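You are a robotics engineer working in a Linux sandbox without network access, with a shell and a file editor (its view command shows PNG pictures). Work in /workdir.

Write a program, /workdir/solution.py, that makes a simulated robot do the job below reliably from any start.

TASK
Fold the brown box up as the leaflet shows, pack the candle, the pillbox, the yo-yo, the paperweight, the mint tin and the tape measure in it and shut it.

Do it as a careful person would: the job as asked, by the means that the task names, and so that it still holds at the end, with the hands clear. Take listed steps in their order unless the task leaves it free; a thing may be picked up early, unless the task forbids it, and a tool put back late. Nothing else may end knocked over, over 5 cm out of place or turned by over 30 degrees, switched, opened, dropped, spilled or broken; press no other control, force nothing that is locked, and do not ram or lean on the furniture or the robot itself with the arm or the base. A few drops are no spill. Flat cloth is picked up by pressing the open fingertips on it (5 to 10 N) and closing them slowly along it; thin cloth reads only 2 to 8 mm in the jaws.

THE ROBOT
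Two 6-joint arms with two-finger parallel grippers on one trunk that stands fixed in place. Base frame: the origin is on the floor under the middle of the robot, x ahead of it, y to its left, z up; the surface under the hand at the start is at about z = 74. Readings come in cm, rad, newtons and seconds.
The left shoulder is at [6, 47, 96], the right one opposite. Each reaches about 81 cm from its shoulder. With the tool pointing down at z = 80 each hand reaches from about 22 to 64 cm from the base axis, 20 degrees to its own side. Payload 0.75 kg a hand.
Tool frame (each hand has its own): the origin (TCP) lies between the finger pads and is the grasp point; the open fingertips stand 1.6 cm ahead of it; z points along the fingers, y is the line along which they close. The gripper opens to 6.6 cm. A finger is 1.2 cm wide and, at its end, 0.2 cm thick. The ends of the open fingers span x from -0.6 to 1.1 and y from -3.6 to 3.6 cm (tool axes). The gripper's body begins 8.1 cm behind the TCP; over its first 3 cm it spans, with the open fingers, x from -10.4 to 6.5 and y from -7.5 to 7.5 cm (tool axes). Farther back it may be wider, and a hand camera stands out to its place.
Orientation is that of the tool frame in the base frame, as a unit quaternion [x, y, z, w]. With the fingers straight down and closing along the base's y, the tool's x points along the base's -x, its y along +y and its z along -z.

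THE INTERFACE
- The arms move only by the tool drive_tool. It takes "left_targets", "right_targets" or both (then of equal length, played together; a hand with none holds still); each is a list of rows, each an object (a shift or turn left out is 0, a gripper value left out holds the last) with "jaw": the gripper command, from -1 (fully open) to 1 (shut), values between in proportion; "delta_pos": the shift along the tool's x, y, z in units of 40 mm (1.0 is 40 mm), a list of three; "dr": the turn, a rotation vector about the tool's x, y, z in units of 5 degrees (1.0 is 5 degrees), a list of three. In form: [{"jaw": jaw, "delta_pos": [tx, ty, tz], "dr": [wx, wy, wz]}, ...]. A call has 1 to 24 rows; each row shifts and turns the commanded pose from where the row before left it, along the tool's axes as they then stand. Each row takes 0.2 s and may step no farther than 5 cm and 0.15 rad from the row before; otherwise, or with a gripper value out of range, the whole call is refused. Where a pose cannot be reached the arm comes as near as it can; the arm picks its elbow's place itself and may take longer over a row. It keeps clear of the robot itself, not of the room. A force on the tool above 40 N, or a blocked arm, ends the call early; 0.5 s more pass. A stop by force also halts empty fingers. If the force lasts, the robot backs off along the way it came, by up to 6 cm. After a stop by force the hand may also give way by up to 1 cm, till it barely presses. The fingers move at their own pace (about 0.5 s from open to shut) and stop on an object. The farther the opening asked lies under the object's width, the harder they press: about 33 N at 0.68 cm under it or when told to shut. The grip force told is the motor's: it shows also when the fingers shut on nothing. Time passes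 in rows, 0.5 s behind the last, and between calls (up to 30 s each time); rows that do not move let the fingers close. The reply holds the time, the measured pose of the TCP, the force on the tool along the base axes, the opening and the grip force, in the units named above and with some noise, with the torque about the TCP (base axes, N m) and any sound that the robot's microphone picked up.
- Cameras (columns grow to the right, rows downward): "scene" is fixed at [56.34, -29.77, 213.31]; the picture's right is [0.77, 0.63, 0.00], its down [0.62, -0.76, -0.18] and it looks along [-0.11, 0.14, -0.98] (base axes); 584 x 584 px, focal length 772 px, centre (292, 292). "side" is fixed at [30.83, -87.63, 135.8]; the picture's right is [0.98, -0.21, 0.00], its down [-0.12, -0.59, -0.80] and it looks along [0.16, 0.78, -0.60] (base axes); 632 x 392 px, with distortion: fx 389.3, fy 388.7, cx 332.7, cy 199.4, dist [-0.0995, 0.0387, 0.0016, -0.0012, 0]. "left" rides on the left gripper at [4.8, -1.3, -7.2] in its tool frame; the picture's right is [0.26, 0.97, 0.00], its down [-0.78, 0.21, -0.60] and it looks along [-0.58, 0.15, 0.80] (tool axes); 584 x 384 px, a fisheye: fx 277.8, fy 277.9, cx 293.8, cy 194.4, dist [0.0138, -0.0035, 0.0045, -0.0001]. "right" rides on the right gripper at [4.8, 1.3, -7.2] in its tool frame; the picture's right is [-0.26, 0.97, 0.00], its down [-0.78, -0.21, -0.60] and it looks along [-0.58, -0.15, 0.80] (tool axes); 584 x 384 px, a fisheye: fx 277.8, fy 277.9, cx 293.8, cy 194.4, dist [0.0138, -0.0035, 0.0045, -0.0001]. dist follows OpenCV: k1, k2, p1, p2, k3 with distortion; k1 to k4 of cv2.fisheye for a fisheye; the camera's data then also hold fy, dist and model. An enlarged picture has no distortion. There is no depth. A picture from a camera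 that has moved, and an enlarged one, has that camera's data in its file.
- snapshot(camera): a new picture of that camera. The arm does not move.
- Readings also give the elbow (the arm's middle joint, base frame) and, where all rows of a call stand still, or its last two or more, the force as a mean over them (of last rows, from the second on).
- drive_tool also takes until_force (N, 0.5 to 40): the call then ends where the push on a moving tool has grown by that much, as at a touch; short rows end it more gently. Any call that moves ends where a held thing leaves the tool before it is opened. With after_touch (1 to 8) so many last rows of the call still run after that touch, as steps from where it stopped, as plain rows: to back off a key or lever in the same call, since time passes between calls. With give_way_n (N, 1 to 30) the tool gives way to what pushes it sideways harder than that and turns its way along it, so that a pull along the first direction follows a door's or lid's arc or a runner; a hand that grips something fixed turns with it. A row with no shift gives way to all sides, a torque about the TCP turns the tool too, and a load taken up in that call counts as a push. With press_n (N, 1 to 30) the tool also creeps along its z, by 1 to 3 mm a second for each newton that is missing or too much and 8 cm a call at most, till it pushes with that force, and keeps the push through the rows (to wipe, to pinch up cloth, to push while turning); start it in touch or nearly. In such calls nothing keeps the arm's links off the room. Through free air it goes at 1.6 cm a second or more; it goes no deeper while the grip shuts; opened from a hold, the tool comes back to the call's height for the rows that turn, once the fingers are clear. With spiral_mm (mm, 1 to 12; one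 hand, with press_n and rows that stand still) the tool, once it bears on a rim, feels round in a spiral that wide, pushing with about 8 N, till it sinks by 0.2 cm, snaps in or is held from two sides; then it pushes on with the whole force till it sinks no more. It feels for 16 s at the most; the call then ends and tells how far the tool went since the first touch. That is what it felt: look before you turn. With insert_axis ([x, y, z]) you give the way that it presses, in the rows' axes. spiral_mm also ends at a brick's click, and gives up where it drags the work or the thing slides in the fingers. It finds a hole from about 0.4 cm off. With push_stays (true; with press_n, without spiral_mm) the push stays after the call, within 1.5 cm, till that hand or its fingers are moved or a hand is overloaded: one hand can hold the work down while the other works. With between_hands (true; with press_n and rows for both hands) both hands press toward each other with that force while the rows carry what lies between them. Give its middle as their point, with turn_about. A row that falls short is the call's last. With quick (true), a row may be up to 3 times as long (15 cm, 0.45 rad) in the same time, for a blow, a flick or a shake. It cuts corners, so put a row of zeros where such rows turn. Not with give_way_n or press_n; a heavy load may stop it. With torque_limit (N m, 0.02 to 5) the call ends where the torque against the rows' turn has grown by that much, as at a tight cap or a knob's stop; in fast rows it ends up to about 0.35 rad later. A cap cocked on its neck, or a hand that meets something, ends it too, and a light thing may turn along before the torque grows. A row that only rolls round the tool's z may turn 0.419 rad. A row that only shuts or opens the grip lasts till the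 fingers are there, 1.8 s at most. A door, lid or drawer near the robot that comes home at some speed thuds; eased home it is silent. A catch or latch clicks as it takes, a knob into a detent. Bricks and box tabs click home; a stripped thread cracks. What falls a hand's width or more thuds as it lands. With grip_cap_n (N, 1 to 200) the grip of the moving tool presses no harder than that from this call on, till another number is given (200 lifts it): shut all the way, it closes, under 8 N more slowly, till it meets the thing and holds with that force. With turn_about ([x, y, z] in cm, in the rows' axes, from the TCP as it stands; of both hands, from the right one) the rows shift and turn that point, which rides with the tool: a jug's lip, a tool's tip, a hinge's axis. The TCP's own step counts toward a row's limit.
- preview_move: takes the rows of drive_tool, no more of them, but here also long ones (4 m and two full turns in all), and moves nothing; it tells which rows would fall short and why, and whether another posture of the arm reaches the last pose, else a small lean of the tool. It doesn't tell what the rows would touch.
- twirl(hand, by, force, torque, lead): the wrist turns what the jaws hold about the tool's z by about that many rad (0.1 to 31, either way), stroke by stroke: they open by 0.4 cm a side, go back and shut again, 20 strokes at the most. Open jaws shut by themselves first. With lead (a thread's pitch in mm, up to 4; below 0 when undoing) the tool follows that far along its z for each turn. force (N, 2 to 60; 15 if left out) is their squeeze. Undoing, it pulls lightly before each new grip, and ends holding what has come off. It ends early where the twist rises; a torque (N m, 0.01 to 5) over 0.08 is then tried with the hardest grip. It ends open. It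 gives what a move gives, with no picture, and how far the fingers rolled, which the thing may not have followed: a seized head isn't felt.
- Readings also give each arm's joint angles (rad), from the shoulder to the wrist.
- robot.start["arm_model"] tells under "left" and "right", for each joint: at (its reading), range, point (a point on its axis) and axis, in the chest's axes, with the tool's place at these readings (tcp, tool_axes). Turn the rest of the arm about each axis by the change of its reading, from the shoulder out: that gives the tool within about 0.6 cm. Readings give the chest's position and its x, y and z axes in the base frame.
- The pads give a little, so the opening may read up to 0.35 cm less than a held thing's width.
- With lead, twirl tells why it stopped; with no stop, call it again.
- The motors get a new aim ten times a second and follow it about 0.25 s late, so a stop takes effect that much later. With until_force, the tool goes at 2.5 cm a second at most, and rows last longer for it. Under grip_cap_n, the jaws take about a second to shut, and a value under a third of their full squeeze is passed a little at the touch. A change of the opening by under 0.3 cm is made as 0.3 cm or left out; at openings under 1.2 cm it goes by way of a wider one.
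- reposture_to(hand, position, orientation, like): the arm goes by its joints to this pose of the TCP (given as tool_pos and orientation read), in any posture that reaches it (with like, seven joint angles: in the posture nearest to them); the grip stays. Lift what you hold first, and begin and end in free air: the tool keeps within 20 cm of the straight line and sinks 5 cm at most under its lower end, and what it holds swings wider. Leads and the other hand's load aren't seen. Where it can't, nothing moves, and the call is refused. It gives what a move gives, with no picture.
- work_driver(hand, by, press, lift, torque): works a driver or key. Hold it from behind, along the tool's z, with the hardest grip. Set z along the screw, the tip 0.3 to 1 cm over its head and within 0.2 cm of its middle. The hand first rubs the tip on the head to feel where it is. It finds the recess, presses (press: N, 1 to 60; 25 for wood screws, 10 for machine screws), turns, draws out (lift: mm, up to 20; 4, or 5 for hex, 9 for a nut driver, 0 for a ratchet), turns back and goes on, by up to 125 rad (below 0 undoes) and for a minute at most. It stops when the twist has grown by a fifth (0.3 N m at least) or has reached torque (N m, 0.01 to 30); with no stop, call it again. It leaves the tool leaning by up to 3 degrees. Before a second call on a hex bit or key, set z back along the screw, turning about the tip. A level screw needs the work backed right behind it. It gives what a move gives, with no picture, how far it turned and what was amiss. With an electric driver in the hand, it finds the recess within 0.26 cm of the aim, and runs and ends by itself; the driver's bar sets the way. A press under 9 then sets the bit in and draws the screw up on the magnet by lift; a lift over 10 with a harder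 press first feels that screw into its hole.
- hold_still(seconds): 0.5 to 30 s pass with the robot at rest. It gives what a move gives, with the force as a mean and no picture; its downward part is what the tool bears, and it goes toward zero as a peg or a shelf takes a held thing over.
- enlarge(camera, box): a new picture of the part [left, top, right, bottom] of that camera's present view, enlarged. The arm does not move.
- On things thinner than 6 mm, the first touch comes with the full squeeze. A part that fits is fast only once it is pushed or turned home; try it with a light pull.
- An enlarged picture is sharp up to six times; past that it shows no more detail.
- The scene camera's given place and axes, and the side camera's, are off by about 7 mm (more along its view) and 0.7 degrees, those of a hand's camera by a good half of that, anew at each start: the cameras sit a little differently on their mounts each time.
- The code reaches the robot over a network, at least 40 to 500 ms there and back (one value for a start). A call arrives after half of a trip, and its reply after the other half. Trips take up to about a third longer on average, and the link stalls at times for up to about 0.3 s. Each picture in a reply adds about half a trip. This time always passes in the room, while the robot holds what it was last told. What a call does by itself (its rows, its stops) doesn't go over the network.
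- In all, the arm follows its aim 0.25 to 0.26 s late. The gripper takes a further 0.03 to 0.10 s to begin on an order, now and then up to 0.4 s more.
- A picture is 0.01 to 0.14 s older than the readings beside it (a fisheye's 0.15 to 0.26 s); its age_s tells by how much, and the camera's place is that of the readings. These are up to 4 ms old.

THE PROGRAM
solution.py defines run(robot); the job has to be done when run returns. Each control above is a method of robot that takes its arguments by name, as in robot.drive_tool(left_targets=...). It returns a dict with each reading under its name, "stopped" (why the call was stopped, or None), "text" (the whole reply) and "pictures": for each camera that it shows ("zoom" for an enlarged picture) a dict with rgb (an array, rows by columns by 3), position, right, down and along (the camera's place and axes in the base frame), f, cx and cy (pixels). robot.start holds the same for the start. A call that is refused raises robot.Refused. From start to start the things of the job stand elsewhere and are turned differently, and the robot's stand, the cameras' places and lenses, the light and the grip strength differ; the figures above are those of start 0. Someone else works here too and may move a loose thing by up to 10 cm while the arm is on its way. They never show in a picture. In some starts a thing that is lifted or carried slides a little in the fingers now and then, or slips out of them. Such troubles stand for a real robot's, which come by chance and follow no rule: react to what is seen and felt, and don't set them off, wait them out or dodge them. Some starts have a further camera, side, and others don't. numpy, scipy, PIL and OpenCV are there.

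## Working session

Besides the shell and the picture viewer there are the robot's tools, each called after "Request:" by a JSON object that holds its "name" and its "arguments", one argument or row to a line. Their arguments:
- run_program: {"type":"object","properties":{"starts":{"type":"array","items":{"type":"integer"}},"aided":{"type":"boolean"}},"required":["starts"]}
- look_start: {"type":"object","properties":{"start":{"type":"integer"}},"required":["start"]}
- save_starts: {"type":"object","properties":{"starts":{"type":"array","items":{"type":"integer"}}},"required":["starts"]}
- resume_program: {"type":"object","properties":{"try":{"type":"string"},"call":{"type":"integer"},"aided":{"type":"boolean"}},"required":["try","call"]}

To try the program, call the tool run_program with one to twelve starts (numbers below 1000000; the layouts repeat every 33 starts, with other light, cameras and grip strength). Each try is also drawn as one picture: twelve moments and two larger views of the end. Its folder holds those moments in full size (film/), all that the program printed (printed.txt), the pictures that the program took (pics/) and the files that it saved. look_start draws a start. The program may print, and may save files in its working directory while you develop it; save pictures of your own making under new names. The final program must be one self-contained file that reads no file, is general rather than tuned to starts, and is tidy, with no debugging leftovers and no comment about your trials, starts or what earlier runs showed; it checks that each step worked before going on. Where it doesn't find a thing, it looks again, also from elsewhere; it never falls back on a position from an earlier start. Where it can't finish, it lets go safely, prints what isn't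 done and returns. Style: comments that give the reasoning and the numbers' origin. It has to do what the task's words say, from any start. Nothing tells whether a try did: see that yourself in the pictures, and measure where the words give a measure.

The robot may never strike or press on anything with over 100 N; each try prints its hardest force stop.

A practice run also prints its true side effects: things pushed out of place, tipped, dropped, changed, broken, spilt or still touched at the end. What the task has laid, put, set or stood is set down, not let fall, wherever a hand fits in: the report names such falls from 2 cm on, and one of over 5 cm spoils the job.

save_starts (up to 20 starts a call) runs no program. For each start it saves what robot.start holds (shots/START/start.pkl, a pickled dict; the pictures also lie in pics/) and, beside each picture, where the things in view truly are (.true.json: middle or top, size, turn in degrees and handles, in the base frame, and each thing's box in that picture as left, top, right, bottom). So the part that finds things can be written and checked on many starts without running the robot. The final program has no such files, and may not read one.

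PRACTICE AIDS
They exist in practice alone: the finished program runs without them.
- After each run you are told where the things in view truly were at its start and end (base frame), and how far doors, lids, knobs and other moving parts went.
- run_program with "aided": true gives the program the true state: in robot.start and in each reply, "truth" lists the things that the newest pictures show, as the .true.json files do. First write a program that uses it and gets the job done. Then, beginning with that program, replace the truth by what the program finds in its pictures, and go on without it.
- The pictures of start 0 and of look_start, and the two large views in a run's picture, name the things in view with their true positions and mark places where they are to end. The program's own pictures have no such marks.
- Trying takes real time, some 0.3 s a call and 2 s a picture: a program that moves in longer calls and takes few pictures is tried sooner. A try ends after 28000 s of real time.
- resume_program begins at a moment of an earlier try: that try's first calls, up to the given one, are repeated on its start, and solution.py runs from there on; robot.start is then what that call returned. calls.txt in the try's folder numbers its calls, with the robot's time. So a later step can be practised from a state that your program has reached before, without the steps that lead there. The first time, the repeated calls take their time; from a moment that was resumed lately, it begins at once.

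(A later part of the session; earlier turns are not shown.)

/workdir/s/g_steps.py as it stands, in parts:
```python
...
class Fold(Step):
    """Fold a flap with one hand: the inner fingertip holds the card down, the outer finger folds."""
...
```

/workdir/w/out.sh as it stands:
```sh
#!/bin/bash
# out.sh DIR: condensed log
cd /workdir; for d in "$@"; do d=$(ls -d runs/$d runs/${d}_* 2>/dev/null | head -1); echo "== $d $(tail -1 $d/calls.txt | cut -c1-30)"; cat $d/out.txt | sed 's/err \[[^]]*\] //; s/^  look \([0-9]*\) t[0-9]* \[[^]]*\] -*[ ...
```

Request:
{"name": "run_program", "arguments": {
  "starts": [2,5,6,8,9,10],
  "aided": true
}}

```text
start 2: the program ran to its end; ended at 2079 s after 1103 calls; force stops 0; side effects: none; picture: runs/079_start2/film.png
truly, at the start (base frame, cm): brown box middle [44.5, -8.4, 74.1], turned 170.0 degrees; candle middle [66.8, 22.5, 76.2], turned 96.0 degrees; brown box inside top [44.4, -8.6, 74.3], turned 170.0 degrees; pillbox middle [65.9, 31.4, 75.8], turned 96.0 degrees; yo-yo middle [57.9, 21.5, 76.2], turned 96.0 degrees; paperweight middle [56.9, 30.5, 75.9], turned 96.0 degrees; mint tin middle [48.9, 20.6, 75.7], turned 96.0 degrees; tape measure middle [48.2, 29.5, 75.7], turned 96.0 degrees; brown box right side middle [32.2, -6.3, 74.1], turned to 0.0 degrees (shut 90.0, open 0.0); brown box right front ear middle [34.1, 4.7, 74.1], turned to -0.0 degrees (shut 90.0, open 0.0); brown box right back ear middle [30.5, -17.1, 74.1], turned to 0.0 degrees (shut 90.0, open 0.0); brown box front wall middle [46.3, 2.4, 74.1], turned to -0.0 degrees (shut 90.0, open 0.0); brown box back wall middle [42.7, -19.2, 74.1], turned to -0.0 degrees (shut 90.0, open 0.0); brown box wall top middle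 [46.7, 4.9, 74.1], turned to -0.0 degrees (shut 90.0, open 0.0); brown box inner wall middle [47.1, 7.4, 74.1], turned to 0.0 degrees (shut 90.0, open 0.0); brown box right lid wing middle [29.6, -27.8, 74.1], turned to 0.0 degrees (shut 90.0, open 0.0)
truly, at the end (base frame, cm): brown box middle [37.1, -10.0, 74.1], turned -172.0 degrees; candle middle [37.5, -14.1, 75.6], turned 89.0 degrees; brown box inside top [37.1, -10.2, 74.3], turned -172.0 degrees; pillbox middle [30.4, -7.8, 75.2], turned 90.0 degrees; yo-yo middle [36.0, -7.3, 75.6], turned 89.0 degrees; paperweight middle [31.7, -14.2, 75.3], turned 128.0 degrees; mint tin middle [43.1, -12.3, 75.1], turned 99.0 degrees; tape measure middle [42.3, -6.2, 75.2], turned 90.0 degrees; brown box wall top middle [35.9, -1.8, 78.7], turned to 81.1 degrees (shut 90.0, open 0.0); brown box front wall middle [35.9, -1.4, 76.4], turned to 89.4 degrees (shut 90.0, open 0.0); brown box right front ear middle [28.7, -2.8, 76.4], turned to 89.6 degrees (shut 90.0, open 0.0); brown box lid flap middle [36.1, -2.6, 77.3], turned to 88.0 degrees (shut 90.0, open 0.0); brown box inner wall middle [36.0, -2.1, 76.5], turned to 97.9 degrees (shut 90.0, open 0.0); yellow t-shirt middle [62.1, -63.1, 77.8], its own corners (two of the hem, then the upper outer ends) [[52.5, -66.3, 74.7], [61.7, -66.6, 74.5], [69.0, -70.3, 74.8], [58.7, -53.6, 74.5]], the middle of its top edge [71.6, -59.1, 75.5], 23% lying open; t-shirt basket middle [62.3, -62.0, 77.5], turned -90.0 degrees; brown box left front ear middle [43.2, -0.7, 76.4], turned to 89.6 degrees (shut 90.0, open 0.0)
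truly, parts that move: brown box right side turns from 90 (shut) to 0 (open) degrees: 0 at the start, 0 to 143.9 on the way, 89 at the end; brown box right front ear turns from 90 (shut) to 0 (open) degrees: -0 at the start, -22 to 131.1 on the way, 89.6 at the end; brown box right back ear turns from 90 (shut) to 0 (open) degrees: 0 at the start, -22 to 172 on the way, 89.4 at the end; brown box front wall turns from 90 (shut) to 0 (open) degrees: -0 at the start, -1.1 to 91.9 on the way, 89.4 at the end; brown box back wall turns from 90 (shut) to 0 (open) degrees: -0 at the start, -0.7 to 90.7 on the way, 87.1 at the end; brown box wall top turns from 90 (shut) to 0 (open) degrees: -0 at the start, -0.1 to 98.5 on the way, 81.1 at the end; brown box inner wall turns from 90 (shut) to 0 (open) degrees: 0 at the start, -0.5 to 108.3 on the way, 97.9 at the end; brown box right lid wing turns from 90 (shut) to 0 (open) degrees: 0 at the start, 0 to 159.4 on the way, 88.2 at the end

start 5: the program ran to its end; ended at 1734 s after 1007 calls; force stops 0; side effects: none; picture: runs/079_start5/film.png
truly, at the start (base frame, cm): brown box middle [40.5, -11.8, 74.1], turned -169.0 degrees; candle middle [34.0, 22.4, 76.2], turned -89.0 degrees; brown box inside top [40.6, -11.9, 74.3], turned -169.0 degrees; pillbox middle [34.2, 13.4, 75.8], turned -89.0 degrees; yo-yo middle [43.0, 22.6, 76.2], turned -89.0 degrees; paperweight middle [43.2, 13.6, 75.9], turned -89.0 degrees; mint tin middle [52.0, 22.8, 75.7], turned -89.0 degrees; tape measure middle [51.9, 13.8, 75.7], turned -89.0 degrees; brown box right side middle [28.3, -14.1, 74.1], turned to 0.0 degrees (shut 90.0, open 0.0); brown box front wall middle [38.4, -1.0, 74.1], turned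 to -0.0 degrees (shut 90.0, open 0.0); brown box right front ear middle [26.2, -3.2, 74.1], turned to -0.0 degrees (shut 90.0, open 0.0); brown box wall top middle [37.9, 1.5, 74.1], turned to -0.0 degrees (shut 90.0, open 0.0); blue kit board middle [43.1, 18.1, 74.4], turned -89.0 degrees; brown box inner wall middle [37.4, 4.0, 74.1], turned to 0.0 degrees (shut 90.0, open 0.0); brown box right back ear middle [30.4, -24.8, 74.1], turned to 0.0 degrees (shut 90.0, open 0.0); brown box back wall middle [42.6, -22.5, 74.1], turned to -0.0 degrees (shut 90.0, open 0.0)
truly, at the end (base frame, cm): brown box middle [36.3, -9.8, 74.1], turned -173.0 degrees; candle middle [36.7, -13.8, 75.6], turned -35.0 degrees; brown box inside top [36.3, -9.9, 74.3], turned -173.0 degrees; pillbox middle [29.3, -8.0, 75.2], turned 23.0 degrees; yo-yo middle [35.1, -7.1, 75.6], turned -129.0 degrees; paperweight middle [30.9, -13.8, 75.3], turned -173.0 degrees; mint tin middle [42.3, -12.2, 75.1], turned -84.0 degrees; tape measure middle [41.5, -6.0, 75.2], turned -97.0 degrees; blue kit board middle [43.1, 18.1, 74.4], turned -89.0 degrees; brown box wall top middle [35.3, -1.5, 78.7], turned to 82.1 degrees (shut 90.0, open 0.0); brown box front wall middle [35.3, -1.1, 76.4], turned to 89.4 degrees (shut 90.0, open 0.0); brown box right front ear middle [28.1, -2.3, 76.3], turned to 89.6 degrees (shut 90.0, open 0.0); brown box lid flap middle [35.4, -2.3, 77.4], turned to 88.2 degrees (shut 90.0, open 0.0); brown box inner wall middle [35.3, -1.8, 76.5], turned to 96.9 degrees (shut 90.0, open 0.0); brown box left front ear middle [42.6, -0.6, 76.5], turned to 89.6 degrees (shut 90.0, open 0.0); brown box back wall middle [37.3, -18.5, 76.4], turned to 87.0 degrees (shut 90.0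, open 0.0)
truly, parts that move: brown box right side turns from 90 (shut) to 0 (open) degrees: 0 at the start, 0 to 147.7 on the way, 91.5 at the end; brown box front wall turns from 90 (shut) to 0 (open) degrees: -0 at the start, -0.1 to 90.7 on the way, 89.4 at the end; brown box right front ear turns from 90 (shut) to 0 (open) degrees: -0 at the start, -32 to 129.6 on the way, 89.6 at the end; brown box wall top turns from 90 (shut) to 0 (open) degrees: -0 at the start, -0.2 to 97.8 on the way, 82.1 at the end; brown box inner wall turns from 90 (shut) to 0 (open) degrees: 0 at the start, -0.7 to 107.4 on the way, 96.9 at the end; brown box right back ear turns from 90 (shut) to 0 (open) degrees: 0 at the start, -31.9 to 172 on the way, 90 at the end; brown box back wall turns from 90 (shut) to 0 (open) degrees: -0 at the start, -0.9 to 90.7 on the way, 87 at the end; brown box lid flap turns from 90 (shut) to 0 (open) degrees: 0 at the start, 0 to 140.4 on the way, 88.2 at the end

start 6: the program ran to its end; ended at 2051 s after 1177 calls; force stops 2, the hardest at 40 N; side effects: none; picture: runs/079_start6/film.png
truly, at the start (base frame, cm): brown box middle [44.5, -16.4, 74.1], turned -157.0 degrees; candle middle [35.3, 24.8, 76.2], turned -98.0 degrees; brown box inside top [44.6, -16.6, 74.3], turned -157.0 degrees; pillbox middle [34.1, 15.9, 75.8], turned -98.0 degrees; yo-yo middle [44.3, 23.5, 76.2], turned -98.0 degrees; paperweight middle [43.0, 14.6, 75.9], turned -98.0 degrees; mint tin middle [53.2, 22.2, 75.7], turned -98.0 degrees; tape measure middle [51.6, 13.3, 75.7], turned -98.0 degrees; blue kit board middle [43.6, 19.0, 74.4], turned -98.0 degrees; brown box right front ear middle [28.7, -11.1, 74.1], turned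 to -0.0 degrees (shut 90.0, open 0.0); brown box inner wall middle [38.2, -1.7, 74.1], turned to 0.0 degrees (shut 90.0, open 0.0); brown box wall top middle [39.2, -4.0, 74.1], turned to -0.0 degrees (shut 90.0, open 0.0); brown box front wall middle [40.2, -6.4, 74.1], turned to -0.0 degrees (shut 90.0, open 0.0); brown box right side middle [33.1, -21.3, 74.1], turned to 0.0 degrees (shut 90.0, open 0.0); towel basket middle [63.5, 49.0, 77.5], turned -90.0 degrees; dishtowel middle [66.2, 47.7, 76.5], its own corners [[66.6, 60.6, 74.5], [59.3, 46.8, 74.7], [72.2, 36.1, 74.5], [72.6, 49.0, 76.1]], 22% lying open
truly, at the end (base frame, cm): brown box middle [37.8, -9.7, 74.1], turned -172.0 degrees; candle middle [38.1, -13.6, 75.6], turned -44.0 degrees; brown box inside top [37.8, -9.9, 74.3], turned -172.0 degrees; pillbox middle [31.3, -7.6, 75.2], turned -148.0 degrees; yo-yo middle [36.1, -7.2, 75.6], turned -104.0 degrees; paperweight middle [32.3, -13.5, 75.3], turned -112.0 degrees; mint tin middle [43.7, -12.4, 75.1], turned -82.0 degrees; tape measure middle [42.8, -6.1, 75.2], turned -105.0 degrees; blue kit board middle [43.6, 19.0, 74.4], turned -98.0 degrees; brown box wall top middle [36.6, -1.4, 78.7], turned to 80.7 degrees (shut 90.0, open 0.0); brown box front wall middle [36.6, -1.1, 76.4], turned to 89.4 degrees (shut 90.0, open 0.0); brown box lid flap middle [36.7, -2.3, 77.8], turned to 89.0 degrees (shut 90.0, open 0.0); brown box right front ear middle [29.4, -2.5, 76.4], turned to 89.6 degrees (shut 90.0, open 0.0); brown box inner wall middle [36.7, -1.8, 76.6], turned to 98.2 degrees (shut 90.0, open 0.0); brown box left front ear middle [43.9, -0.4, 76.4], turned to 89.6 degrees (shut 90.0, open 0.0); brown box right back ear middle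 [31.4, -19.0, 76.4], turned to 89.3 degrees (shut 90.0, open 0.0)
truly, parts that move: brown box right front ear turns from 90 (shut) to 0 (open) degrees: -0 at the start, -29.6 to 126.6 on the way, 89.6 at the end; brown box inner wall turns from 90 (shut) to 0 (open) degrees: 0 at the start, -0.1 to 108.1 on the way, 98.2 at the end; brown box wall top turns from 90 (shut) to 0 (open) degrees: -0 at the start, -0.2 to 97.8 on the way, 80.7 at the end; brown box front wall turns from 90 (shut) to 0 (open) degrees: -0 at the start, -0.5 to 93.5 on the way, 89.4 at the end; brown box right side turns from 90 (shut) to 0 (open) degrees: 0 at the start, 0 to 147.4 on the way, 89.6 at the end; brown box right lid wing turns from 90 (shut) to 0 (open) degrees: 0 at the start, 0 to 172 on the way, 90.2 at the end; brown box lid turns from 90 (shut) to 0 (open) degrees: 0 at the start, -0.5 to 91.6 on the way, 89.5 at the end; brown box right back ear turns from 90 (shut) to 0 (open) degrees: 0 at the start, -29.5 to 172 on the way, 89.3 at the end

start 8: the program ran to its end; ended at 1563 s after 947 calls; force stops 1, the hardest at 40 N; side effects: none; picture: runs/079_start8/film.png
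truly, at the start (base frame, cm): brown box middle [46.0, -13.5, 74.1], turned -179.0 degrees; candle middle [34.8, 23.3, 76.2], turned -88.0 degrees; brown box inside top [46.0, -13.7, 74.3], turned -179.0 degrees; pillbox middle [35.2, 14.3, 75.8], turned -88.0 degrees; yo-yo middle [43.8, 23.7, 76.2], turned -88.0 degrees; paperweight middle [44.2, 14.7, 75.9], turned -88.0 degrees; mint tin middle [52.8, 24.1, 75.7], turned -88.0 degrees; tape measure middle [52.9, 15.1, 75.7], turned -88.0 degrees; blue kit board middle [44.0, 19.2, 74.4], turned -88.0 degrees; brown box right front ear middle [33.3, -2.7, 74.1], turned to -0.0 degrees (shut 90.0, open 0.0); brown box right side middle [33.6, -13.9, 74.1], turned to 0.0 degrees (shut 90.0, open 0.0); brown box front wall middle [45.7, -2.6, 74.1], turned to -0.0 degrees (shut 90.0, open 0.0); brown box wall top middle [45.6, 0.0, 74.1], turned to -0.0 degrees (shut 90.0, open 0.0); brown box inner wall middle [45.6, 2.5, 74.1], turned to 0.0 degrees (shut 90.0, open 0.0); brown box right back ear middle [33.9, -24.7, 74.1], turned to 0.0 degrees (shut 90.0, open 0.0); brown box back wall middle [46.3, -24.5, 74.1], turned to -0.0 degrees (shut 90.0, open 0.0)
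truly, at the end (base frame, cm): brown box middle [37.8, -7.2, 74.1], turned -170.0 degrees; candle middle [38.3, -11.3, 75.6], turned -94.0 degrees; brown box inside top [37.8, -7.4, 74.3], turned -170.0 degrees; pillbox middle [31.6, -5.9, 75.2], turned -138.0 degrees; yo-yo middle [36.5, -4.6, 75.6], turned -93.0 degrees; paperweight middle [32.9, -11.8, 75.3], turned -109.0 degrees; mint tin middle [44.7, -9.6, 75.1], turned -79.0 degrees; tape measure middle [43.0, -3.5, 75.2], turned -94.0 degrees; brown box right back ear middle [31.8, -16.8, 76.4], turned to 89.4 degrees (shut 90.0, open 0.0); brown box back wall middle [39.4, -15.8, 76.4], turned to 87.1 degrees (shut 90.0, open 0.0); brown box right lid wing middle [28.3, -9.3, 77.1], turned to 90.9 degrees (shut 90.0, open 0.0); brown box right side middle [27.8, -9.0, 76.4], turned to 90.7 degrees (shut 90.0, open 0.0); brown box lid middle [37.9, -7.9, 78.9], turned to 91.5 degrees (shut 90.0, open 0.0); blue kit board middle [44.0, 19.2, 74.4], turned -88.0 degrees; brown box left back ear middle [46.8, -14.0, 76.4], turned to 89.3 degrees (shut 90.0, open 0.0); brown box right front ear middle [29.1, -0.3, 76.4], turned to 89.6 degrees (shut 90.0, open 0.0)
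truly, parts that move: brown box right front ear turns from 90 (shut) to 0 (open) degrees: -0 at the start, -28.2 to 131.6 on the way, 89.6 at the end; brown box right side turns from 90 (shut) to 0 (open) degrees: 0 at the start, 0 to 147 on the way, 90.7 at the end; brown box front wall turns from 90 (shut) to 0 (open) degrees: -0 at the start, -0.1 to 90.6 on the way, 89.4 at the end; brown box wall top turns from 90 (shut) to 0 (open) degrees: -0 at the start, -0 to 98.5 on the way, 80.6 at the end; brown box inner wall turns from 90 (shut) to 0 (open) degrees: 0 at the start, -0.6 to 109 on the way, 98.4 at the end; brown box right back ear turns from 90 (shut) to 0 (open) degrees: 0 at the start, -28.2 to 172 on the way, 89.4 at the end; brown box back wall turns from 90 (shut) to 0 (open) degrees: -0 at the start, -1.2 to 90.6 on the way, 87.1 at the end; brown box right lid wing turns from 90 (shut) to 0 (open) degrees: 0 at the start, 0 to 172 on the way, 90.9 at the end

start 9: the program ran to its end; ended at 1852 s after 1126 calls; force stops 0; side effects: none; picture: runs/079_start9/film.png
truly, at the start (base frame, cm): brown box middle [41.6, -8.2, 74.1], turned 150.0 degrees; candle middle [41.6, 26.7, 76.2], turned -88.0 degrees; brown box inside top [41.5, -8.3, 74.3], turned 150.0 degrees; pillbox middle [42.0, 17.7, 75.8], turned -88.0 degrees; yo-yo middle [50.6, 27.0, 76.2], turned -88.0 degrees; paperweight middle [51.0, 18.0, 75.9], turned -88.0 degrees; mint tin middle [59.6, 27.3, 75.7], turned -88.0 degrees; tape measure middle [59.7, 18.3, 75.7], turned -88.0 degrees; brown box right side middle [30.9, -1.9, 74.1], turned to 0.0 degrees (shut 90.0, open 0.0); brown box right back ear middle [25.4, -11.3, 74.1], turned to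 0.0 degrees (shut 90.0, open 0.0); brown box right front ear middle [36.6, 7.7, 74.1], turned to -0.0 degrees (shut 90.0, open 0.0); brown box back wall middle [36.0, -17.6, 74.1], turned to -0.0 degrees (shut 90.0, open 0.0); brown box front wall middle [47.1, 1.2, 74.1], turned to -0.0 degrees (shut 90.0, open 0.0); brown box wall top middle [48.4, 3.4, 74.1], turned to -0.0 degrees (shut 90.0, open 0.0); brown box right lid wing middle [20.8, -21.0, 74.1], turned to 0.0 degrees (shut 90.0, open 0.0); brown box inner wall middle [49.7, 5.6, 74.1], turned to 0.0 degrees (shut 90.0, open 0.0)
truly, at the end (base frame, cm): brown box middle [36.7, -9.6, 74.1], turned -172.0 degrees; candle middle [37.7, -13.5, 75.6], turned -79.0 degrees; brown box inside top [36.7, -9.7, 74.3], turned -172.0 degrees; pillbox middle [30.4, -7.7, 75.2], turned -80.0 degrees; yo-yo middle [35.5, -7.5, 75.6], turned -82.0 degrees; paperweight middle [31.9, -13.8, 75.3], turned -114.0 degrees; mint tin middle [43.7, -12.3, 75.1], turned -85.0 degrees; tape measure middle [45.1, -24.7, 75.4], turned -70.0 degrees; brown box lid flap middle [40.8, -39.5, 76.2], turned to 66.3 degrees (shut 90.0, open 0.0); blue kit board middle [50.8, 22.5, 74.4], turned -88.0 degrees; yellow t-shirt middle [62.1, -63.1, 77.8], its own corners (two of the hem, then the upper outer ends) [[52.5, -66.3, 74.7], [61.7, -66.6, 74.5], [69.0, -70.3, 74.8], [58.7, -53.6, 74.5]], the middle of its top edge [71.6, -59.1, 75.5], 23% lying open; t-shirt basket middle [62.3, -62.0, 77.5], turned -90.0 degrees; brown box right lid wing middle [30.1, -32.3, 76.2], turned to 90.5 degrees (shut 90.0, open 0.0); brown box lid middle [39.6, -30.7, 74.5], turned to -2.3 degrees (shut 90.0, open 0.0); brown box left lid wing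 middle [49.2, -29.7, 76.2], turned to 93.3 degrees (shut 90.0, open 0.0); brown box wall top middle [35.6, -1.3, 78.7], turned to 81.0 degrees (shut 90.0, open 0.0)
truly, parts that move: brown box right side turns from 90 (shut) to 0 (open) degrees: 0 at the start, 0 to 137.9 on the way, 91.4 at the end; brown box right back ear turns from 90 (shut) to 0 (open) degrees: 0 at the start, -7.1 to 172 on the way, 92.8 at the end; brown box right front ear turns from 90 (shut) to 0 (open) degrees: -0 at the start, -7.1 to 127.1 on the way, 89.6 at the end; brown box back wall turns from 90 (shut) to 0 (open) degrees: -0 at the start, -0.8 to 29.3 on the way, 2.9 at the end; brown box front wall turns from 90 (shut) to 0 (open) degrees: -0 at the start, -0.1 to 90.7 on the way, 89.4 at the end; brown box wall top turns from 90 (shut) to 0 (open) degrees: -0 at the start, -0 to 98.6 on the way, 81 at the end; brown box right lid wing turns from 90 (shut) to 0 (open) degrees: 0 at the start, 0 to 167.8 on the way, 90.5 at the end; brown box inner wall turns from 90 (shut) to 0 (open) degrees: 0 at the start, -0.9 to 109.5 on the way, 98 at the end

start 10: the program ran to its end; ended at 1498 s after 791 calls; force stops 2, the hardest at 40 N; side effects: none; picture: runs/079_start10/film.png
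truly, at the start (base frame, cm): brown box middle [45.9, -13.0, 74.1], turned 148.0 degrees; candle middle [33.9, 21.8, 76.2], turned -88.0 degrees; brown box inside top [45.8, -13.1, 74.3], turned 148.0 degrees; pillbox middle [34.3, 12.9, 75.8], turned -88.0 degrees; yo-yo middle [42.9, 22.2, 76.2], turned -88.0 degrees; paperweight middle [43.3, 13.2, 75.9], turned -88.0 degrees; mint tin middle [51.9, 22.6, 75.7], turned -88.0 degrees; tape measure middle [52.1, 13.6, 75.7], turned -88.0 degrees; blue kit board middle [43.1, 17.7, 74.4], turned -88.0 degrees; brown box right side middle [35.3, -6.4, 74.1], turned to 0.0 degrees (shut 90.0, open 0.0); brown box right back ear middle [29.7, -15.7, 74.1], turned to 0.0 degrees (shut 90.0, open 0.0); brown box right front ear middle [41.2, 3.1, 74.1], turned to -0.0 degrees (shut 90.0, open 0.0); brown box right lid wing middle [24.8, -25.4, 74.1], turned to 0.0 degrees (shut 90.0, open 0.0); brown box back wall middle [40.2, -22.3, 74.1], turned to -0.0 degrees (shut 90.0, open 0.0); brown box front wall middle [51.7, -3.7, 74.1], turned to -0.0 degrees (shut 90.0, open 0.0); brown box wall top middle [53.0, -1.5, 74.1], turned to -0.0 degrees (shut 90.0, open 0.0)
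truly, at the end (base frame, cm): brown box middle [36.5, -10.1, 74.1], turned -172.0 degrees; candle middle [36.8, -13.8, 75.6], turned -93.0 degrees; brown box inside top [36.5, -10.3, 74.3], turned -172.0 degrees; pillbox middle [30.2, -8.3, 75.2], turned -126.0 degrees; yo-yo middle [38.4, -29.3, 75.9], turned -89.0 degrees; paperweight middle [43.3, 13.3, 75.9], turned -88.0 degrees; mint tin middle [51.9, 22.6, 75.7], turned -88.0 degrees; tape measure middle [52.1, 13.6, 75.7], turned -88.0 degrees; brown box lid flap middle [40.4, -39.9, 76.3], turned to 70.0 degrees (shut 90.0, open 0.0); blue kit board middle [43.1, 17.7, 74.4], turned -88.0 degrees; brown box right lid wing middle [29.7, -32.8, 76.2], turned to 91.3 degrees (shut 90.0, open 0.0); yellow t-shirt middle [62.1, -68.1, 77.8], its own corners (two of the hem, then the upper outer ends) [[52.5, -71.3, 74.7], [61.7, -71.6, 74.5], [69.0, -75.3, 74.8], [58.7, -58.6, 74.5]], the middle of its top edge [71.6, -64.1, 75.5], 23% lying open; brown box lid middle [39.3, -31.3, 74.5], turned to -2.7 degrees (shut 90.0, open 0.0); t-shirt basket middle [62.3, -67.0, 77.5], turned -90.0 degrees; brown box left lid wing middle [48.8, -30.3, 76.2], turned to 94.0 degrees (shut 90.0, open 0.0); brown box wall top middle [35.4, -1.8, 78.7], turned to 80.6 degrees (shut 90.0, open 0.0)
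truly, parts that move: brown box right side turns from 90 (shut) to 0 (open) degrees: 0 at the start, 0 to 142.7 on the way, 91 at the end; brown box right back ear turns from 90 (shut) to 0 (open) degrees: 0 at the start, -18.8 to 172 on the way, 93.5 at the end; brown box right front ear turns from 90 (shut) to 0 (open) degrees: -0 at the start, -18.8 to 130.8 on the way, 89.6 at the end; brown box right lid wing turns from 90 (shut) to 0 (open) degrees: 0 at the start, 0 to 172 on the way, 91.3 at the end; brown box back wall turns from 90 (shut) to 0 (open) degrees: -0 at the start, -1 to 28.5 on the way, 3.4 at the end; brown box front wall turns from 90 (shut) to 0 (open) degrees: -0 at the start, -0.2 to 92.9 on the way, 89.4 at the end; brown box wall top turns from 90 (shut) to 0 (open) degrees: -0 at the start, -0.1 to 97.8 on the way, 80.6 at the end; brown box left lid wing turns from 90 (shut) to 0 (open) degrees: 0 at the start, 0 to 172 on the way, 94 at the end
```

```bash
cd /workdir
W=110 w/out.sh 079_start9 079_start10
```

```text
== runs/079_start9 1126 1852.4 s snapshot
cal right 8 [ 0.04 -0.43 0.28 4.45 0.43 2.02] [ 0.62 0.04 -0.39] t 42.3;cal left 15 [-0.38 -0.12 0.12 1.47 -1.06 1.85] [-0.3 -0.23 0.35] t 80.1
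76 folding the far side:; H5.33;5.3/24;5.2/24;0.0/18; @101 fs3; H5.33;5.3/26;5.2/23;5.1/23;4.2/18;4.1/20; @128 fs9; @146 fs9; H4.94;4.8/26;4.7/25;3.8/19; @169 fs24; H1.99;1.4/29; @190 fs45; @216 fs75/75; @237 fs78/80
237 folding the near side:; H6.02;6.0/29;5.9/25;5.8/28;1.5/14; @261 ns3; @282 ns27; @307 ns81
307 turning the near front ear in:; @329 ns75 nfe66/64
329 turning the near back ear in:; carry to [ 43. -21.] -24.0; way r (24, -1) 2.4; @361 ns81 nbe66
361 turning the far back ear in:; way r (24, -1) 1.6; @382 fs71 fbe64/64
382 turning the far front ear in:; way r (20, -1) 0.2; @404 fs78 ffe64 fbe60/64
404 folding the wall top:; carry to [ 38. -12.] 12.0; @416 fbe64; way r (1, -10, 45) 1.6; H6.08;6.1/25;6.0/23;5.9/23;3.3/20; @440 T3/6; @457 T9
457 raising the front wall:; way l (-26, 8) 2.3; @479 F34 T28/14 fs74 ns70 nfe68
479 rolling the inner wall into its slots:; way l -12 0.2; way l (10, -1) 1.8; 507 click, click; @515 F90
515 folding the far wing:; way r (-1, -10, 45) 0.3; H4.77;4.8/23;4.6/21;4.5/19;3.5/13;0.0/10; @539 fw18/16; way r (-1, 18) 1.1; 550 ['right hand out of reach, approached as far as the arm can: row 2 (row 2: joint 6 at its end (1 is at th;Stopped (the right hand fell short); looking again.; @558 fw20/30; way r (-1, -10) 0.9; @580 fw81/82; way r (-1, -10) 0.9; @600 fw93/94
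600 folding the near wing:; carry to [ 38. -12.] 8.0; way r (1, 10, 45) 1.7; H5.36;5.3/27;5.2/28;5.0/26;4.7/26;4.2/28; @639 nw34/30; @660 nw92/93
660 folding the tuck:; H5.17;5.1/23;2.4/14; @680 K12/0; H4.32;4.3/25;4.2/23;4.2/24;3.4/21;3.4/24; @704 K15/20; @722 K38/39; @738 K66/66
738 squaring the back ears:; @766 fbe94 nbe94
766 raising the back wall:; way r near 3.4; @786 B92/30 L84/-0 fbe86 fw80/93 nbe88 nw80/90
786 packing the candle, the pillbox, the yo-yo, the paperweight, the mint tin, the tape measure:; carry to [ 37. -10.] 8.0; @797 B92/30 L84/-0 fbe82/94 fw68/93 nbe86/94 nw78/90; move 799 candle left [42.1 26.7] -> [30.1 4.2] pitch 0 ; @818 B92/30 L84/-0 fbe82/94 fw68/93 nbe86/94 nw78/90; move 820 candle right [30.1 4.4] -> [ 37.5 -13.5] pitch 0 packs;Stopped (the candle is not where it was); looking again.; @831 B92/30 L84/-0 fbe82/94 fw68/93 nbe86/94 nw78/90; move 832 candle right [30.1 4.4] -> [ 37.9 -13.4] pitch 0 packs; @855 B92/30 L84/-0 fbe82/94 fw68/93 nbe86/94 nw78/90; move 856 pillbox left [42.4 17.6] -> [31.1 -7.8] pitch 15 packs; @878 B92/30 L84/-0 fbe82/94 fw68/93 nbe86/94 nw78/90; move 880 yo-yo left [51.1 27. ] -> [30.1 4.2] pitch 0 ; @900 B92/30 L84/-0 fbe82/94 fw68/93 nbe86/94 nw78/90; move 902 yo-yo right [29.8 4.4] -> [35.7 -7.5] pitch 0 packs; @924 B92/30 L84/-0 fbe82/94 fw68/93 nbe86/94 nw78/90; move 925 paperweight left [51.3 18. ] -> [30. 3.8] pitch 0 ;Stopped (the paperweight is not where it was); looking again.; @934 B92/30 L84/-0 fbe82/94 fw68/93 nbe86/94 nw78/90; move 937 paperweight left [44.7 19.7] -> [30. 4.2] pitch 0 ;Stopped (the held thing left the tool); looking again.; @953 B92/30 L84/-0 fbe82/94 fw68/93 nbe86/94 nw78/90; move 956 paperweight left [44.9 19.7] -> [30. 3.8] pitch 0 ; @976 B92/30 L84/-0 fbe82/94 fw68/93 nbe86/94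 nw78/90; move 978 paperweight right [30. 4.2] -> [ 31.8 -13.8] pitch 0 packs; @1000 B92/30 L84/-0 fbe82/94 fw68/93 nbe86/93 nw78/90; move 1001 mint tin left [60. 27.1] -> [30. 4.3] pitch 5 ; @1022 B92/30 L84/-0 fbe82/94 fw68/93 nbe86/93 nw78/90; move 1024 mint tin right [30. 4.4] -> [ 43.7 -12.4] pitch 0 packs; @1046 B92/30 L84/-0 fbe82/92 fw68/93 nbe86/93 nw78/90; move 1047 tape measure left [60.4 18.1] -> [30. 4.1] pitch 15 ;Stopped (the grip on the tape measure is amiss); looking again.; @1062 B92/30 L84/-0 fbe82/92 fw68/93 nbe86/93 nw78/90; move 1065 tape measure left [60.7 18.2] -> [30.4 4. ] pitch 15 ; @1087 B92/30 L84/-0 fbe82/92 fw68/93 nbe86/93 nw78/90; move 1089 tape measure right [29.9 4.4] -> [42.7 -6.6] pitch 0 packs; glance 1101 [ 2.92 -18.01] 7.717660404067033; glance 1103 [-2.93 17.98] -8.073037397540515; glance 1105 [ 3.49 -19.56] 14.712298813611106;Giving up: the box is not to be seen. Not done: packing the tape measure, shutting the lid.;
== runs/079_start10 791 1497.3 s snapshot
cal right 8 [ 0.02 -0.05 0.07 1.51 -1.28 2.13] [-0.65 -0.04 0.41] t 52.1;cal left 15 [-0.53 -0.26 0.18 1.15 -0.98 0.3 ] [-0. 0.5 -0.23] t 101.7
78 folding the far side:; way r (-1, 10, 45) 4.1; H5.5;5.5/24;5.4/22;5.3/24;5.2/22;4.7/21; @105 fs21; @126 fs51; @148 fs78
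148 folding the near side:; H5.95;5.9/26;5.8/24;5.7/26;5.5/27;4.7/25; @172 ns27; @195 ns78 nbe0/-4
195 turning the near front ear in:; @217 ns75 nfe66 nbe0/-4
217 turning the near back ear in:; @237 ns75 nbe60/62
237 turning the far back ear in:; @257 fs62 fbe66/67 nbe58/62
257 turning the far front ear in:; carry to [ 40. -21.] -4.0; @268 ns80 nbe62/62; way r (20, 1) 1.5; @288 fs66 ffe64
288 folding the wall top:; H6.27;6.2/26;6.1/24;6.0/25;5.9/26;5.1/17;Stopped (the force on the tool passed its limit at 40 N); looking again.; @316 T18
316 raising the front wall:; way l (-40, -8) 0.3; @338 F32 T34 ns71 nfe74; way l (-40, -8) 0.2; @358 F36 ffe67
358 rolling the inner wall into its slots:; carry to [ 40. -11.] 0.0; @372 T30 fs78 ffe71 nfe86; way l -6 1.0; way l (10, -1) 2.6; 402 click, click; @410 F90
410 folding the far wing:; way r (-1, -10, 45) 1.9; H5.09;5.1/20;5.0/19;4.8/17;4.7/16;3.5/16; @436 fw13/26; way r (-1, -10) 2.2; @457 fw66/66; way r (-1, -10) 3.0; @477 fw94/94
477 folding the near wing:; carry to [ 39. -10.] 4.0; way r (1, 10, 45) 1.3; H5.44;5.2/26;5.2/32;5.0/26;4.8/26;4.4/23; @512 nw34/33;Stopped (the force on the tool passed its limit at 40 N); looking again.; @534 nw57/56; @554 nw94/94
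554 folding the tuck:; H4.99;4.9/26;4.8/26;4.7/26;4.6/27;4.2/31; @578 K28/30 nw90/94; @599 K72/70 nw90/94
599 squaring the back ears:; @630 fbe90 nbe93/94 nw90/94
630 raising the back wall:; way r near 3.8; @652 B88/28 L92/-0 K88/70 fw90/94 nbe90/94
652 packing the candle, the pillbox, the yo-yo, the paperweight, the mint tin, the tape measure:; carry to [ 37. -10.] 8.0; @665 B88/27 L92/-1 K88/70 fw90/94 nbe90/94; move 667 candle left [34.2 21.9] -> [30. 3.8] pitch 0 ; @686 B88/27 L92/-1 K88/70 fw90/94 nbe90/94; move 688 candle right [29.8 3.8] -> [ 37.4 -13.8] pitch 0 packs; @711 B88/27 L92/-1 K88/70 fbe90/95 fw90/94 nbe90/94; move 712 pillbox right [34.6 12.8] -> [31. -8.2] pitch 25 packs; @735 B88/27 L92/-1 K88/70 fbe90/95 fw90/94 nbe90/94; move 736 yo-yo left [43.2 22.2] -> [30.1 4.2] pitch 0 ; @756 B88/27 L92/-1 K88/70 fw90/94 nbe90/94; move 758 yo-yo right [29.9 4. ] -> [35.5 -7.5] pitch 0 packs; glance 770 [ 3.73 -21.46] 7.867982163262412;Giving up: the box is not to be seen. Not done: packing the yo-yo, the paperweight, the mint tin, the tape mea;
```

```bash
cd /workdir && cat s/h_pack.py
```

```text
# -------------------------------------------------------------------------------------- finding the things

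def regular(count, radius):
    """Corners of a regular polygon with a side facing along x; `radius` is that of its inscribed circle."""
    angles = (np.arange(count) + 0.5) * 360 / count
    return np.c_[cos(angles), sin(angles)] * radius / cos(180 / count)


def trace(corners, spacing):
    """Points along a counter-clockwise polygon, and the outward normal at each."""
    points, normals = [], []
    for a, b in zip(corners, np.roll(corners, -1, 0)):
        count = int(np.linalg.norm(b - a) / spacing) + 1
        points += [a + (b - a) * (k + 0.5) / count for k in range(count)]
        normals += [unit(vec(b[1] - a[1], a[0] - b[0]))] * count
    return np.array(points), np.array(normals)


class Kind(NamedTuple):
    """One of the things to pack, with its measured size. The fingers close along its x, across its width."""
    name: str
    width: float
    length: float
    height: float
    face: np.ndarray        # the clearest outline on its top
    period: int             # turn after which that outline looks the same; 0 for a round one
    marks: tuple            # whether the face is printed and whether it has a red ring: 1 yes, -1 no, 0 either
    cell: tuple             # its place on the box's floor


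# The cells leave about 1 cm between neighbours and to the lid's wings, and 2 cm for a finger between the rows
# and along the front and the back. The tape measure's length allows for its tab at either end.
KINDS = (Kind("candle", 4.6, 4.6, 2.6, regular(24, 2.36), 0, (-1, 0), (-0.2, -4.0)),
         Kind("pillbox", 3.9, 3.9, 1.8, regular(24, 1.94), 0, (1, -1), (-6.4, 3.0)),
         Kind("yo-yo", 5.0, 5.0, 2.6, regular(24, 1.98), 0, (1, 1), (-0.9, 2.7)),
         Kind("paperweight", 4.5, 5.2, 2.0, regular(6, 2.25), 60, (1, -1), (-5.9, -3.3)),
         Kind("mint tin", 4.2, 5.6, 1.7, regular(4, 1) * (1.93, 2.66), 180, (1, -1), (5.7, -3.5)),
         Kind("tape measure", 5.0, 6.0, 1.7, regular(24, 2.46), 0, (1, -1), (5.5, 2.7)))


class Thing(NamedTuple):
    kind: Kind
    foot: np.ndarray        # middle of its underside
    heading: float          # direction of its x

    def rim(self):
        """Points round the edge of its top."""
        face = self.kind.face
        edge = trace(face * self.kind.width / 2 / face[:, 0].max(), 0.7)[0]
        return self.foot + self.kind.height * UP + edge @ turn(UP, self.heading).T[:2]

    def crosswise(self):
        """The same thing, to be taken by its ends."""
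        kind = self.kind._replace(width=self.kind.length, length=self.kind.width, face=self.kind.face[::-1, ::-1])
        return Thing(kind, self.foot, self.heading + 90)


class TopView:
    """A picture laid flat at the height of the things' tops, in which their outlines are sought."""
    CELL, REACH = 0.125, 30     # the templates reach so many cells from their middle

    def __init__(self, camera, low, high, z):
        self.camera, self.grid, self.z = camera, Grid(low, high, self.CELL), z
        log = np.log(blur(self.grid.view(camera, z), 0.7) + 8)
        # Edges as complex numbers of twice their direction, so that it is all one which side is the lighter,
        # and of size 1 on their crests unless they are fainter than 0.15 a cm.
        dy, dx = np.gradient(log, self.CELL, axis=(0, 1))
        edges = ((dx + 1j * dy) ** 2).mean(-1)
        strength = np.sqrt(abs(edges)).astype(np.float32)
        self.edges = edges / (strength + 1e-6) / (cv2.dilate(strength, disc(1)) + 0.15)
        # The plain candle mottles by under 0.011 and the prints by over 0.022. Card is 0.3 redder than green,
        # the yo-yo's ring 0.42 or more.
        mottle = blur(abs(blur(log, 1) - blur(log, 4)).mean(-1), 4)
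        ring = self.correlate(log[..., 0] - log[..., 1], trace(regular(24, 2.2), 0.05)[0])
        self.marks = np.dstack([(mottle - 0.016) / (mottle + 0.016), np.clip((ring - 0.38) / 0.15, -1, 1)])

    def correlate(self, image, points, weights=1.0):
        """At every cell the weighted mean of the image at these points round it."""
        kernel = np.zeros((2 * self.REACH + 1,) * 2, np.float32)
        cells = np.round(points / self.CELL).astype(int) + self.REACH
        np.add.at(kernel, (cells[:, 1], cells[:, 0]), weights / len(points))
        return cv2.filter2D(np.ascontiguousarray(image, np.float32), -1, kernel, borderType=cv2.BORDER_CONSTANT)

    def match(self, kind):
        """For every cell how well the kind's outline fits there, up to 1, and at which heading it does."""
        headings, outline, scores = np.arange(0, kind.period or 1, 5), trace(kind.face, 0.05), []
        for heading in headings:
            points, normals = (k @ turn(UP, heading)[:2, :2].T for k in outline)
            wanted = (normals @ (1, 1j)) ** 2
            scores.append(sum(self.correlate(part(self.edges), points, part(wanted)) for part in (np.real, np.imag)))
        unlike = sum(map(abs, kind.marks)) - self.marks @ kind.marks
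        return np.max(scores, 0) * (1 - 0.15 * unlike), headings[np.argmax(scores, 0)]

    def find(self, kinds, allowed, support):
        """The things that show, by name; `support` gives the height of the surface under a point."""
        matches = {kind.name: self.match(kind) for kind in kinds}
        free, found, kinds = allowed.copy(), {}, list(kinds)
        while kinds:
            kind = max(kinds, key=lambda k: (matches[k.name][0] * free).max())      # the surest match goes first
            kinds = [other for other in kinds if other is not kind]
            score, heading = matches[kind.name]
            cell = np.unravel_index((score * free).argmax(), free.shape)
            self.scores = {**getattr(self, "scores", {}), kind.name: (score * free).max()}
            if score[cell] * free[cell] > 0.5:       # the things score 0.65 or more, stray edges up to 0.45
                seen = vec(*self.grid.xy[cell], self.z)
                free &= np.linalg.norm(self.grid.xy - seen[:2], axis=-1) > 3.2
                sight, foot = seen - self.camera.p, support(seen)
                middle = self.camera.p + sight * (foot + kind.height - self.camera.p[2]) / sight[2]
                found[kind.name] = Thing(kind, vec(*middle[:2], foot), heading[cell])
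        return found


# ------------------------------------------------------------------------------------------------- packing

PITCHES = np.arange(-50, 51, 5)     # a hand reaches farther by leaning about its closing line
HEADINGS = np.arange(0, 360, 15)


def grips_on(foot, headings, pitches):
    """Tool places and axes, by heading and pitch, that put the middle of the pads 1 cm over a thing's foot."""
    R = turn(UP, headings)[:, None] @ np.c_[Y, X, -UP] @ turn(Y, pitches)
    return foot + 1.05 * UP - R @ vec(0.25, 0, TIP - 0.6), R


def grip_on(foot, heading, pitch):
    return Pose(*(k[0, 0] for k in grips_on(foot, [heading], [pitch])))


def turn_between(a, b, period=360):
    return (b - a + period / 2) % period - period / 2


def cell_of(box, kind):
    return box.point(vec(*kind.cell, CARD))


class Move(NamedTuple):
    hand: str
    pick: Pose
    raised: Pose
    over: Pose
    put: Pose
    packs: bool     # whether it ends in the box


class Transfer:
    """Plans how a thing gets to its cell: at once, or to a stop from which the right hand can take it on.

    A hand leans alike where it takes the thing and where it sets it down, so the thing stays level."""

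    def __init__(self, job, thing, others, shunned):
        """`shunned` are the headings at which a grip on this thing has failed."""
        self.job, self.thing, self.kind = job, thing, thing.kind
        clutter = np.concatenate([job.box.edges()] + [other.rim() for other in others])
        self.clutter = clutter[clutter[:, 2] > TABLE + 0.6]
        self.headings = thing.heading + np.arange(0, 360, self.kind.period or 15)
        self.opening = min(self.kind.width + (0.9 if job.box.holds(thing.foot) else 2), WIDE)
        doubt = sum((abs(turn_between(k, self.headings, 180)) < 35 for k in shunned), 0 * self.headings)
        self.picks = {hand: self.room_at(hand, thing.foot, self.headings, self.opening) for hand in SIDE}
        self.doubt = 0.3 * doubt

    def room_at(self, hand, foot, headings, opening=None):
        """By heading and pitch, the room that arm and hand have there; to set the thing down if no opening."""
        p, R = grips_on(foot, headings, PITCHES)
        near = self.clutter[np.linalg.norm(self.clutter - foot, axis=1) < 15]
        x, y, z = np.moveaxis((near - p[..., None, :]) @ R, -1, 0)
        # The fingers are wedges that thicken by these slopes from their tips; the gripper's body follows them.
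        back, span = TIP - z, (opening or self.kind.width + 0.8) / 2 + 0.15
        fingers = np.maximum.reduce([-0.2 - 0.355 * back - x, x - 0.75 - 0.22 * back, abs(y) - span - 0.44 * back, -back])
        body = np.maximum.reduce([abs(x + 2.1) - 8.6, abs(y) - 7.5, 8.2 - back])
        room = np.minimum(fingers, body).min(-1, initial=9)
        if opening is None:
            beside = abs((near - foot) @ turn(UP, headings))[..., :2] - vec(self.kind.width, self.kind.length) / 2
            room = np.minimum(room, beside.max(-1).min(-1, initial=9)[:, None])
        outline = outline_of(p, R)
        tall = self.job.room.clearance(np.maximum(outline, (-np.inf, -np.inf, TABLE + THING_TOP + 1))).min(-1)
        over_board = outline[..., HAND_OUTLINE[:, 2] < 0, 2].min(-1) - TABLE - BOARD_TOP
        arm = np.minimum(ease(hand, p, R), 3 * over_board - 1)
        return np.minimum.reduce([room, tall / 2 + 0.1, np.where(arm > 0, 0.3 + arm / 3, arm - 1)])

    def best(self, hand, feet, headings, worth, packs):
        """The roomiest move to one of the places; `worth` caps the merit of each place and heading."""
        picks = self.picks[hand]
        if picks.max() < -0.5 or not len(feet):
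            return None
        puts = np.minimum([self.room_at(hand, foot, headings) for foot in feet], worth[..., None])
        room = np.minimum(picks[:, None, None], puts)
        twist = abs(turn_between(self.headings[:, None], headings))
        merit = room - abs(PITCHES) / 100 - (twist / 900 + self.doubt[:, None])[:, None, :, None]
        # A wall gives way by half a cm. Into the box the hand leans less, since it is less exact when it leans.
        merit[(room < -0.5) | (packs & (abs(PITCHES) > 25))] = -np.inf
        for index in np.argsort(-merit, axis=None)[:min(300, np.isfinite(merit).sum())]:
            taken, place, left, pitch = np.unravel_index(index, merit.shape)
            pick = grip_on(self.thing.foot, self.headings[taken], PITCHES[pitch])
            put = grip_on(feet[place], headings[left], PITCHES[pitch])
            # It is carried just clear of what lies along its way, so that it cannot fall far.
            way = np.linspace(self.thing.foot, feet[place], 12)
            beneath = np.linalg.norm((self.clutter[:, None] - way)[..., :2], axis=-1).min(1) < 6
            height = self.clutter[beneath, 2].max(initial=TABLE + BOARD_TOP) + 1.5
            raised, over = pick.shifted((height - way[0, 2]) * UP), put.shifted((height - way[-1, 2]) * UP)
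            if reaches(hand, self.job.arms[hand].straight(raised, over, put, start=pick), -0.3):
                return Move(hand, pick.opened(self.opening), raised, over, put, packs)
        return None

    def stops(self):
        """Free, level places on the table or the board, where both hands come near."""
        room = self.job.room
        feet = Grid((24, -24), (54, 24), 2).points(TABLE).reshape(-1, 3)
        off_board = room.grid.look_up(room.off_board, feet)
        feet[:, 2] += BOARD_TOP * (off_board < 0)
        x, y, _ = self.job.box.local(feet).T
        apart = np.linalg.norm((feet[:, None] - self.clutter)[..., :2], axis=-1).min(1)
        return feet[(abs(off_board) > 3.3) & (room.support(feet) > 4) & (apart > 5)
                    & ((y > HALF_DEPTH) | (abs(x) > HALF_WIDTH))]

    def plan(self):
        box = self.job.box
        cell, across = cell_of(box, self.kind), box.yaw + vec(90, -90)
        # It may stand a little off its cell where a neighbour crowds it.
        nudges = np.array([(x, y, 0) for x in (0, -0.35, 0.35) for y in (0, -0.3, 0.3)])
        cells, worth = cell + nudges @ box.R.T, 0.6 - 0.5 * np.linalg.norm(nudges, axis=1)[:, None]
        by_ends = self.kind.width > self.kind.length
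        for hand in SIDE:
            move = not by_ends and self.best(hand, cells, across, worth, True)
            if move:
                return move
        feet, into_cell = self.stops(), np.max([self.room_at("right", k, across) for k in cells], (0, 1))
        fits = (into_cell > -0.5) & (abs(PITCHES) <= 25)
        onward = np.array([(np.minimum(self.room_at("right", foot, HEADINGS, WIDE), into_cell + 1)
                            - abs(PITCHES) / 50)[:, fits].max(1, initial=-9) for foot in feet])
        alike = range(90 * by_ends, 360, self.kind.period or 15)
        onward = np.max([np.roll(onward.reshape(-1, len(HEADINGS)), k // 15, 1) for k in alike], 0)
        useful = onward.max(1) > 0
        for hand in ("left", "right"):
            move = self.best(hand, feet[useful], HEADINGS, onward[useful], False)
            if move:
                return move
        return None


class Pack(Step):
    """Each try looks for the things anew and makes one move."""
    tries = 32
    SQUEEZE = 15        # several times what the heaviest thing needs, and harmless to the tin

    def __init__(self):
        self.waiting, self.loose = list(KINDS), True
        self.set_in, self.unseen = set(), []
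        self.shunned = {kind.name: [] for kind in KINDS}
        stop = vec(-2, HALF_DEPTH + 6.5, 0)
        self.wants = [Need("right", {k: [grip_on(vec(*kind.cell, CARD), k, 0) for kind in KINDS] for k in (90, -90)}),
                      Need("right", {k: [grip_on(stop, k, 0)] for k in (0, 90, 180, 270)}),
                      Need("left", {(k, pitch): [grip_on(stop, k, pitch)] for k in (0, 45, 180, 225) for pitch in (-20, 0, 20)})]

    @property
    def name(self):
        return "packing the " + ", the ".join(kind.name for kind in self.waiting or KINDS)

    def done(self, job):
        return not self.waiting

    def will_do(self, job):
        return not self.loose

    def needs(self, box):
        return self.wants

    def run(self, job):
        things = job.find_things()
        # A thing that fell into the box is set down anew, wherever it landed.
        self.waiting = [kind for kind in KINDS if kind.name not in self.set_in or kind.name not in things
                        or np.linalg.norm(things[kind.name].foot - cell_of(job.box, kind)) > 0.9]
        self.loose = not all(kind.name in things and job.box.holds(things[kind.name].foot) for kind in KINDS)
        for name in (kind.name for kind in self.waiting if kind.name in things):
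            others = [thing for other, thing in things.items() if other != name]
            for thing in [things[name]] + [things[name].crosswise()] * (things[name].kind.period == 180):
                move = Transfer(job, thing, others, self.shunned[name]).plan()
                if move:
                    self.set_in.discard(name)
                    self.bring(job, thing, self.take(job, thing, move))
                    return
        if self.waiting:
            raise Snag("no way is found to the things that are left")

    def take(self, job, thing, move):
        """Returns the move, corrected by what the hand's camera sees from close by."""
        arm, kind = job.arms[move.hand], thing.kind
        job.travel(arm, move.pick.shifted(4.8 * UP))
        view = TopView(job.hand_view(arm)[0], thing.foot[:2] - 7, thing.foot[:2] + 7, thing.foot[2] + kind.height)
        near = np.linalg.norm(view.grid.xy - thing.foot[:2], axis=-1) < 1.2
        seen = view.find([kind], near, lambda point: thing.foot[2]).get(kind.name)
        if seen:
            twist = turn(UP, np.clip(turn_between(thing.heading, seen.heading, kind.period or 1), -10, 10))
            pick, raised = (k.turned(twist, thing.foot).shifted(seen.foot - thing.foot) for k in move[1:3])
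            move = move._replace(pick=pick, raised=raised)
        elif not any(np.linalg.norm(thing.foot - foot) < 0.5 for foot in self.unseen):
            self.unseen.append(thing.foot)      # if the scene camera sees it there again, it is believed
            raise Snag(f"the {kind.name} is not where it was")
        self.shunned[kind.name].append(np.degrees(np.arctan2(move.pick.R[1, 1], move.pick.R[0, 1])))
        self.lower(arm, move.pick, kind.height + 0.3, kind.height - 1.3)
        if not -0.5 < arm.grip(0, cap=self.SQUEEZE) - kind.width < 0.25:
            raise Snag(f"the grip on the {kind.name} is amiss")
        self.shunned[kind.name].pop()
        return move

    @staticmethod
    def lower(arm, pose, clear, probe):
        """Go down from `clear` over the pose; at `probe` over it, a hand that met something has only touched it."""
        arm.line(pose.shifted(clear * UP), step=1.5)
        arm.settle(0.1, 2)
        arm.line(pose.shifted(probe * UP), step=0.8)
        if arm.pose().p[2] > arm.goal.p[2] + 0.45:
            raise Snag("something is in the way")
        arm.line(pose, step=0.5)

    def bring(self, job, thing, move):
        arm, kind, over, put = job.arms[move.hand], thing.kind, move.over, move.put
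        arm.loaded = True
        try:
            arm.line(move.raised, step=1.5)
            for _ in range(3):
                arm.line(over, step=2)
                before = job.box
                if not (move.packs and job.box_has_moved()):
                    break
                over, put = (job.world(before.own(k)) for k in (over, put))
            self.set_down(arm, kind, put)
        except Snag:
            if arm.read("width") > kind.width - 1:      # it is still held, and goes back to where it stood
                arm.line(arm.goal.shifted((over.p - arm.goal.p) * UP), move.raised, step=2)
                self.set_down(arm, kind, move.pick.opened(None))
            raise
        finally:
            arm.loaded = False
        if move.packs:
            self.set_in.add(kind.name)

    def set_down(self, arm, kind, pose):
        self.lower(arm, pose.shifted(-0.1 * UP), 3.4, 1.0)
        if arm.read("width") < kind.width - 1:
            raise Snag(f"the {kind.name} has slipped")
        arm.loaded = False
        arm.grip(kind.width + 0.8, cap=self.SQUEEZE)
        arm.line(pose.shifted(5 * UP), step=1.2)
```

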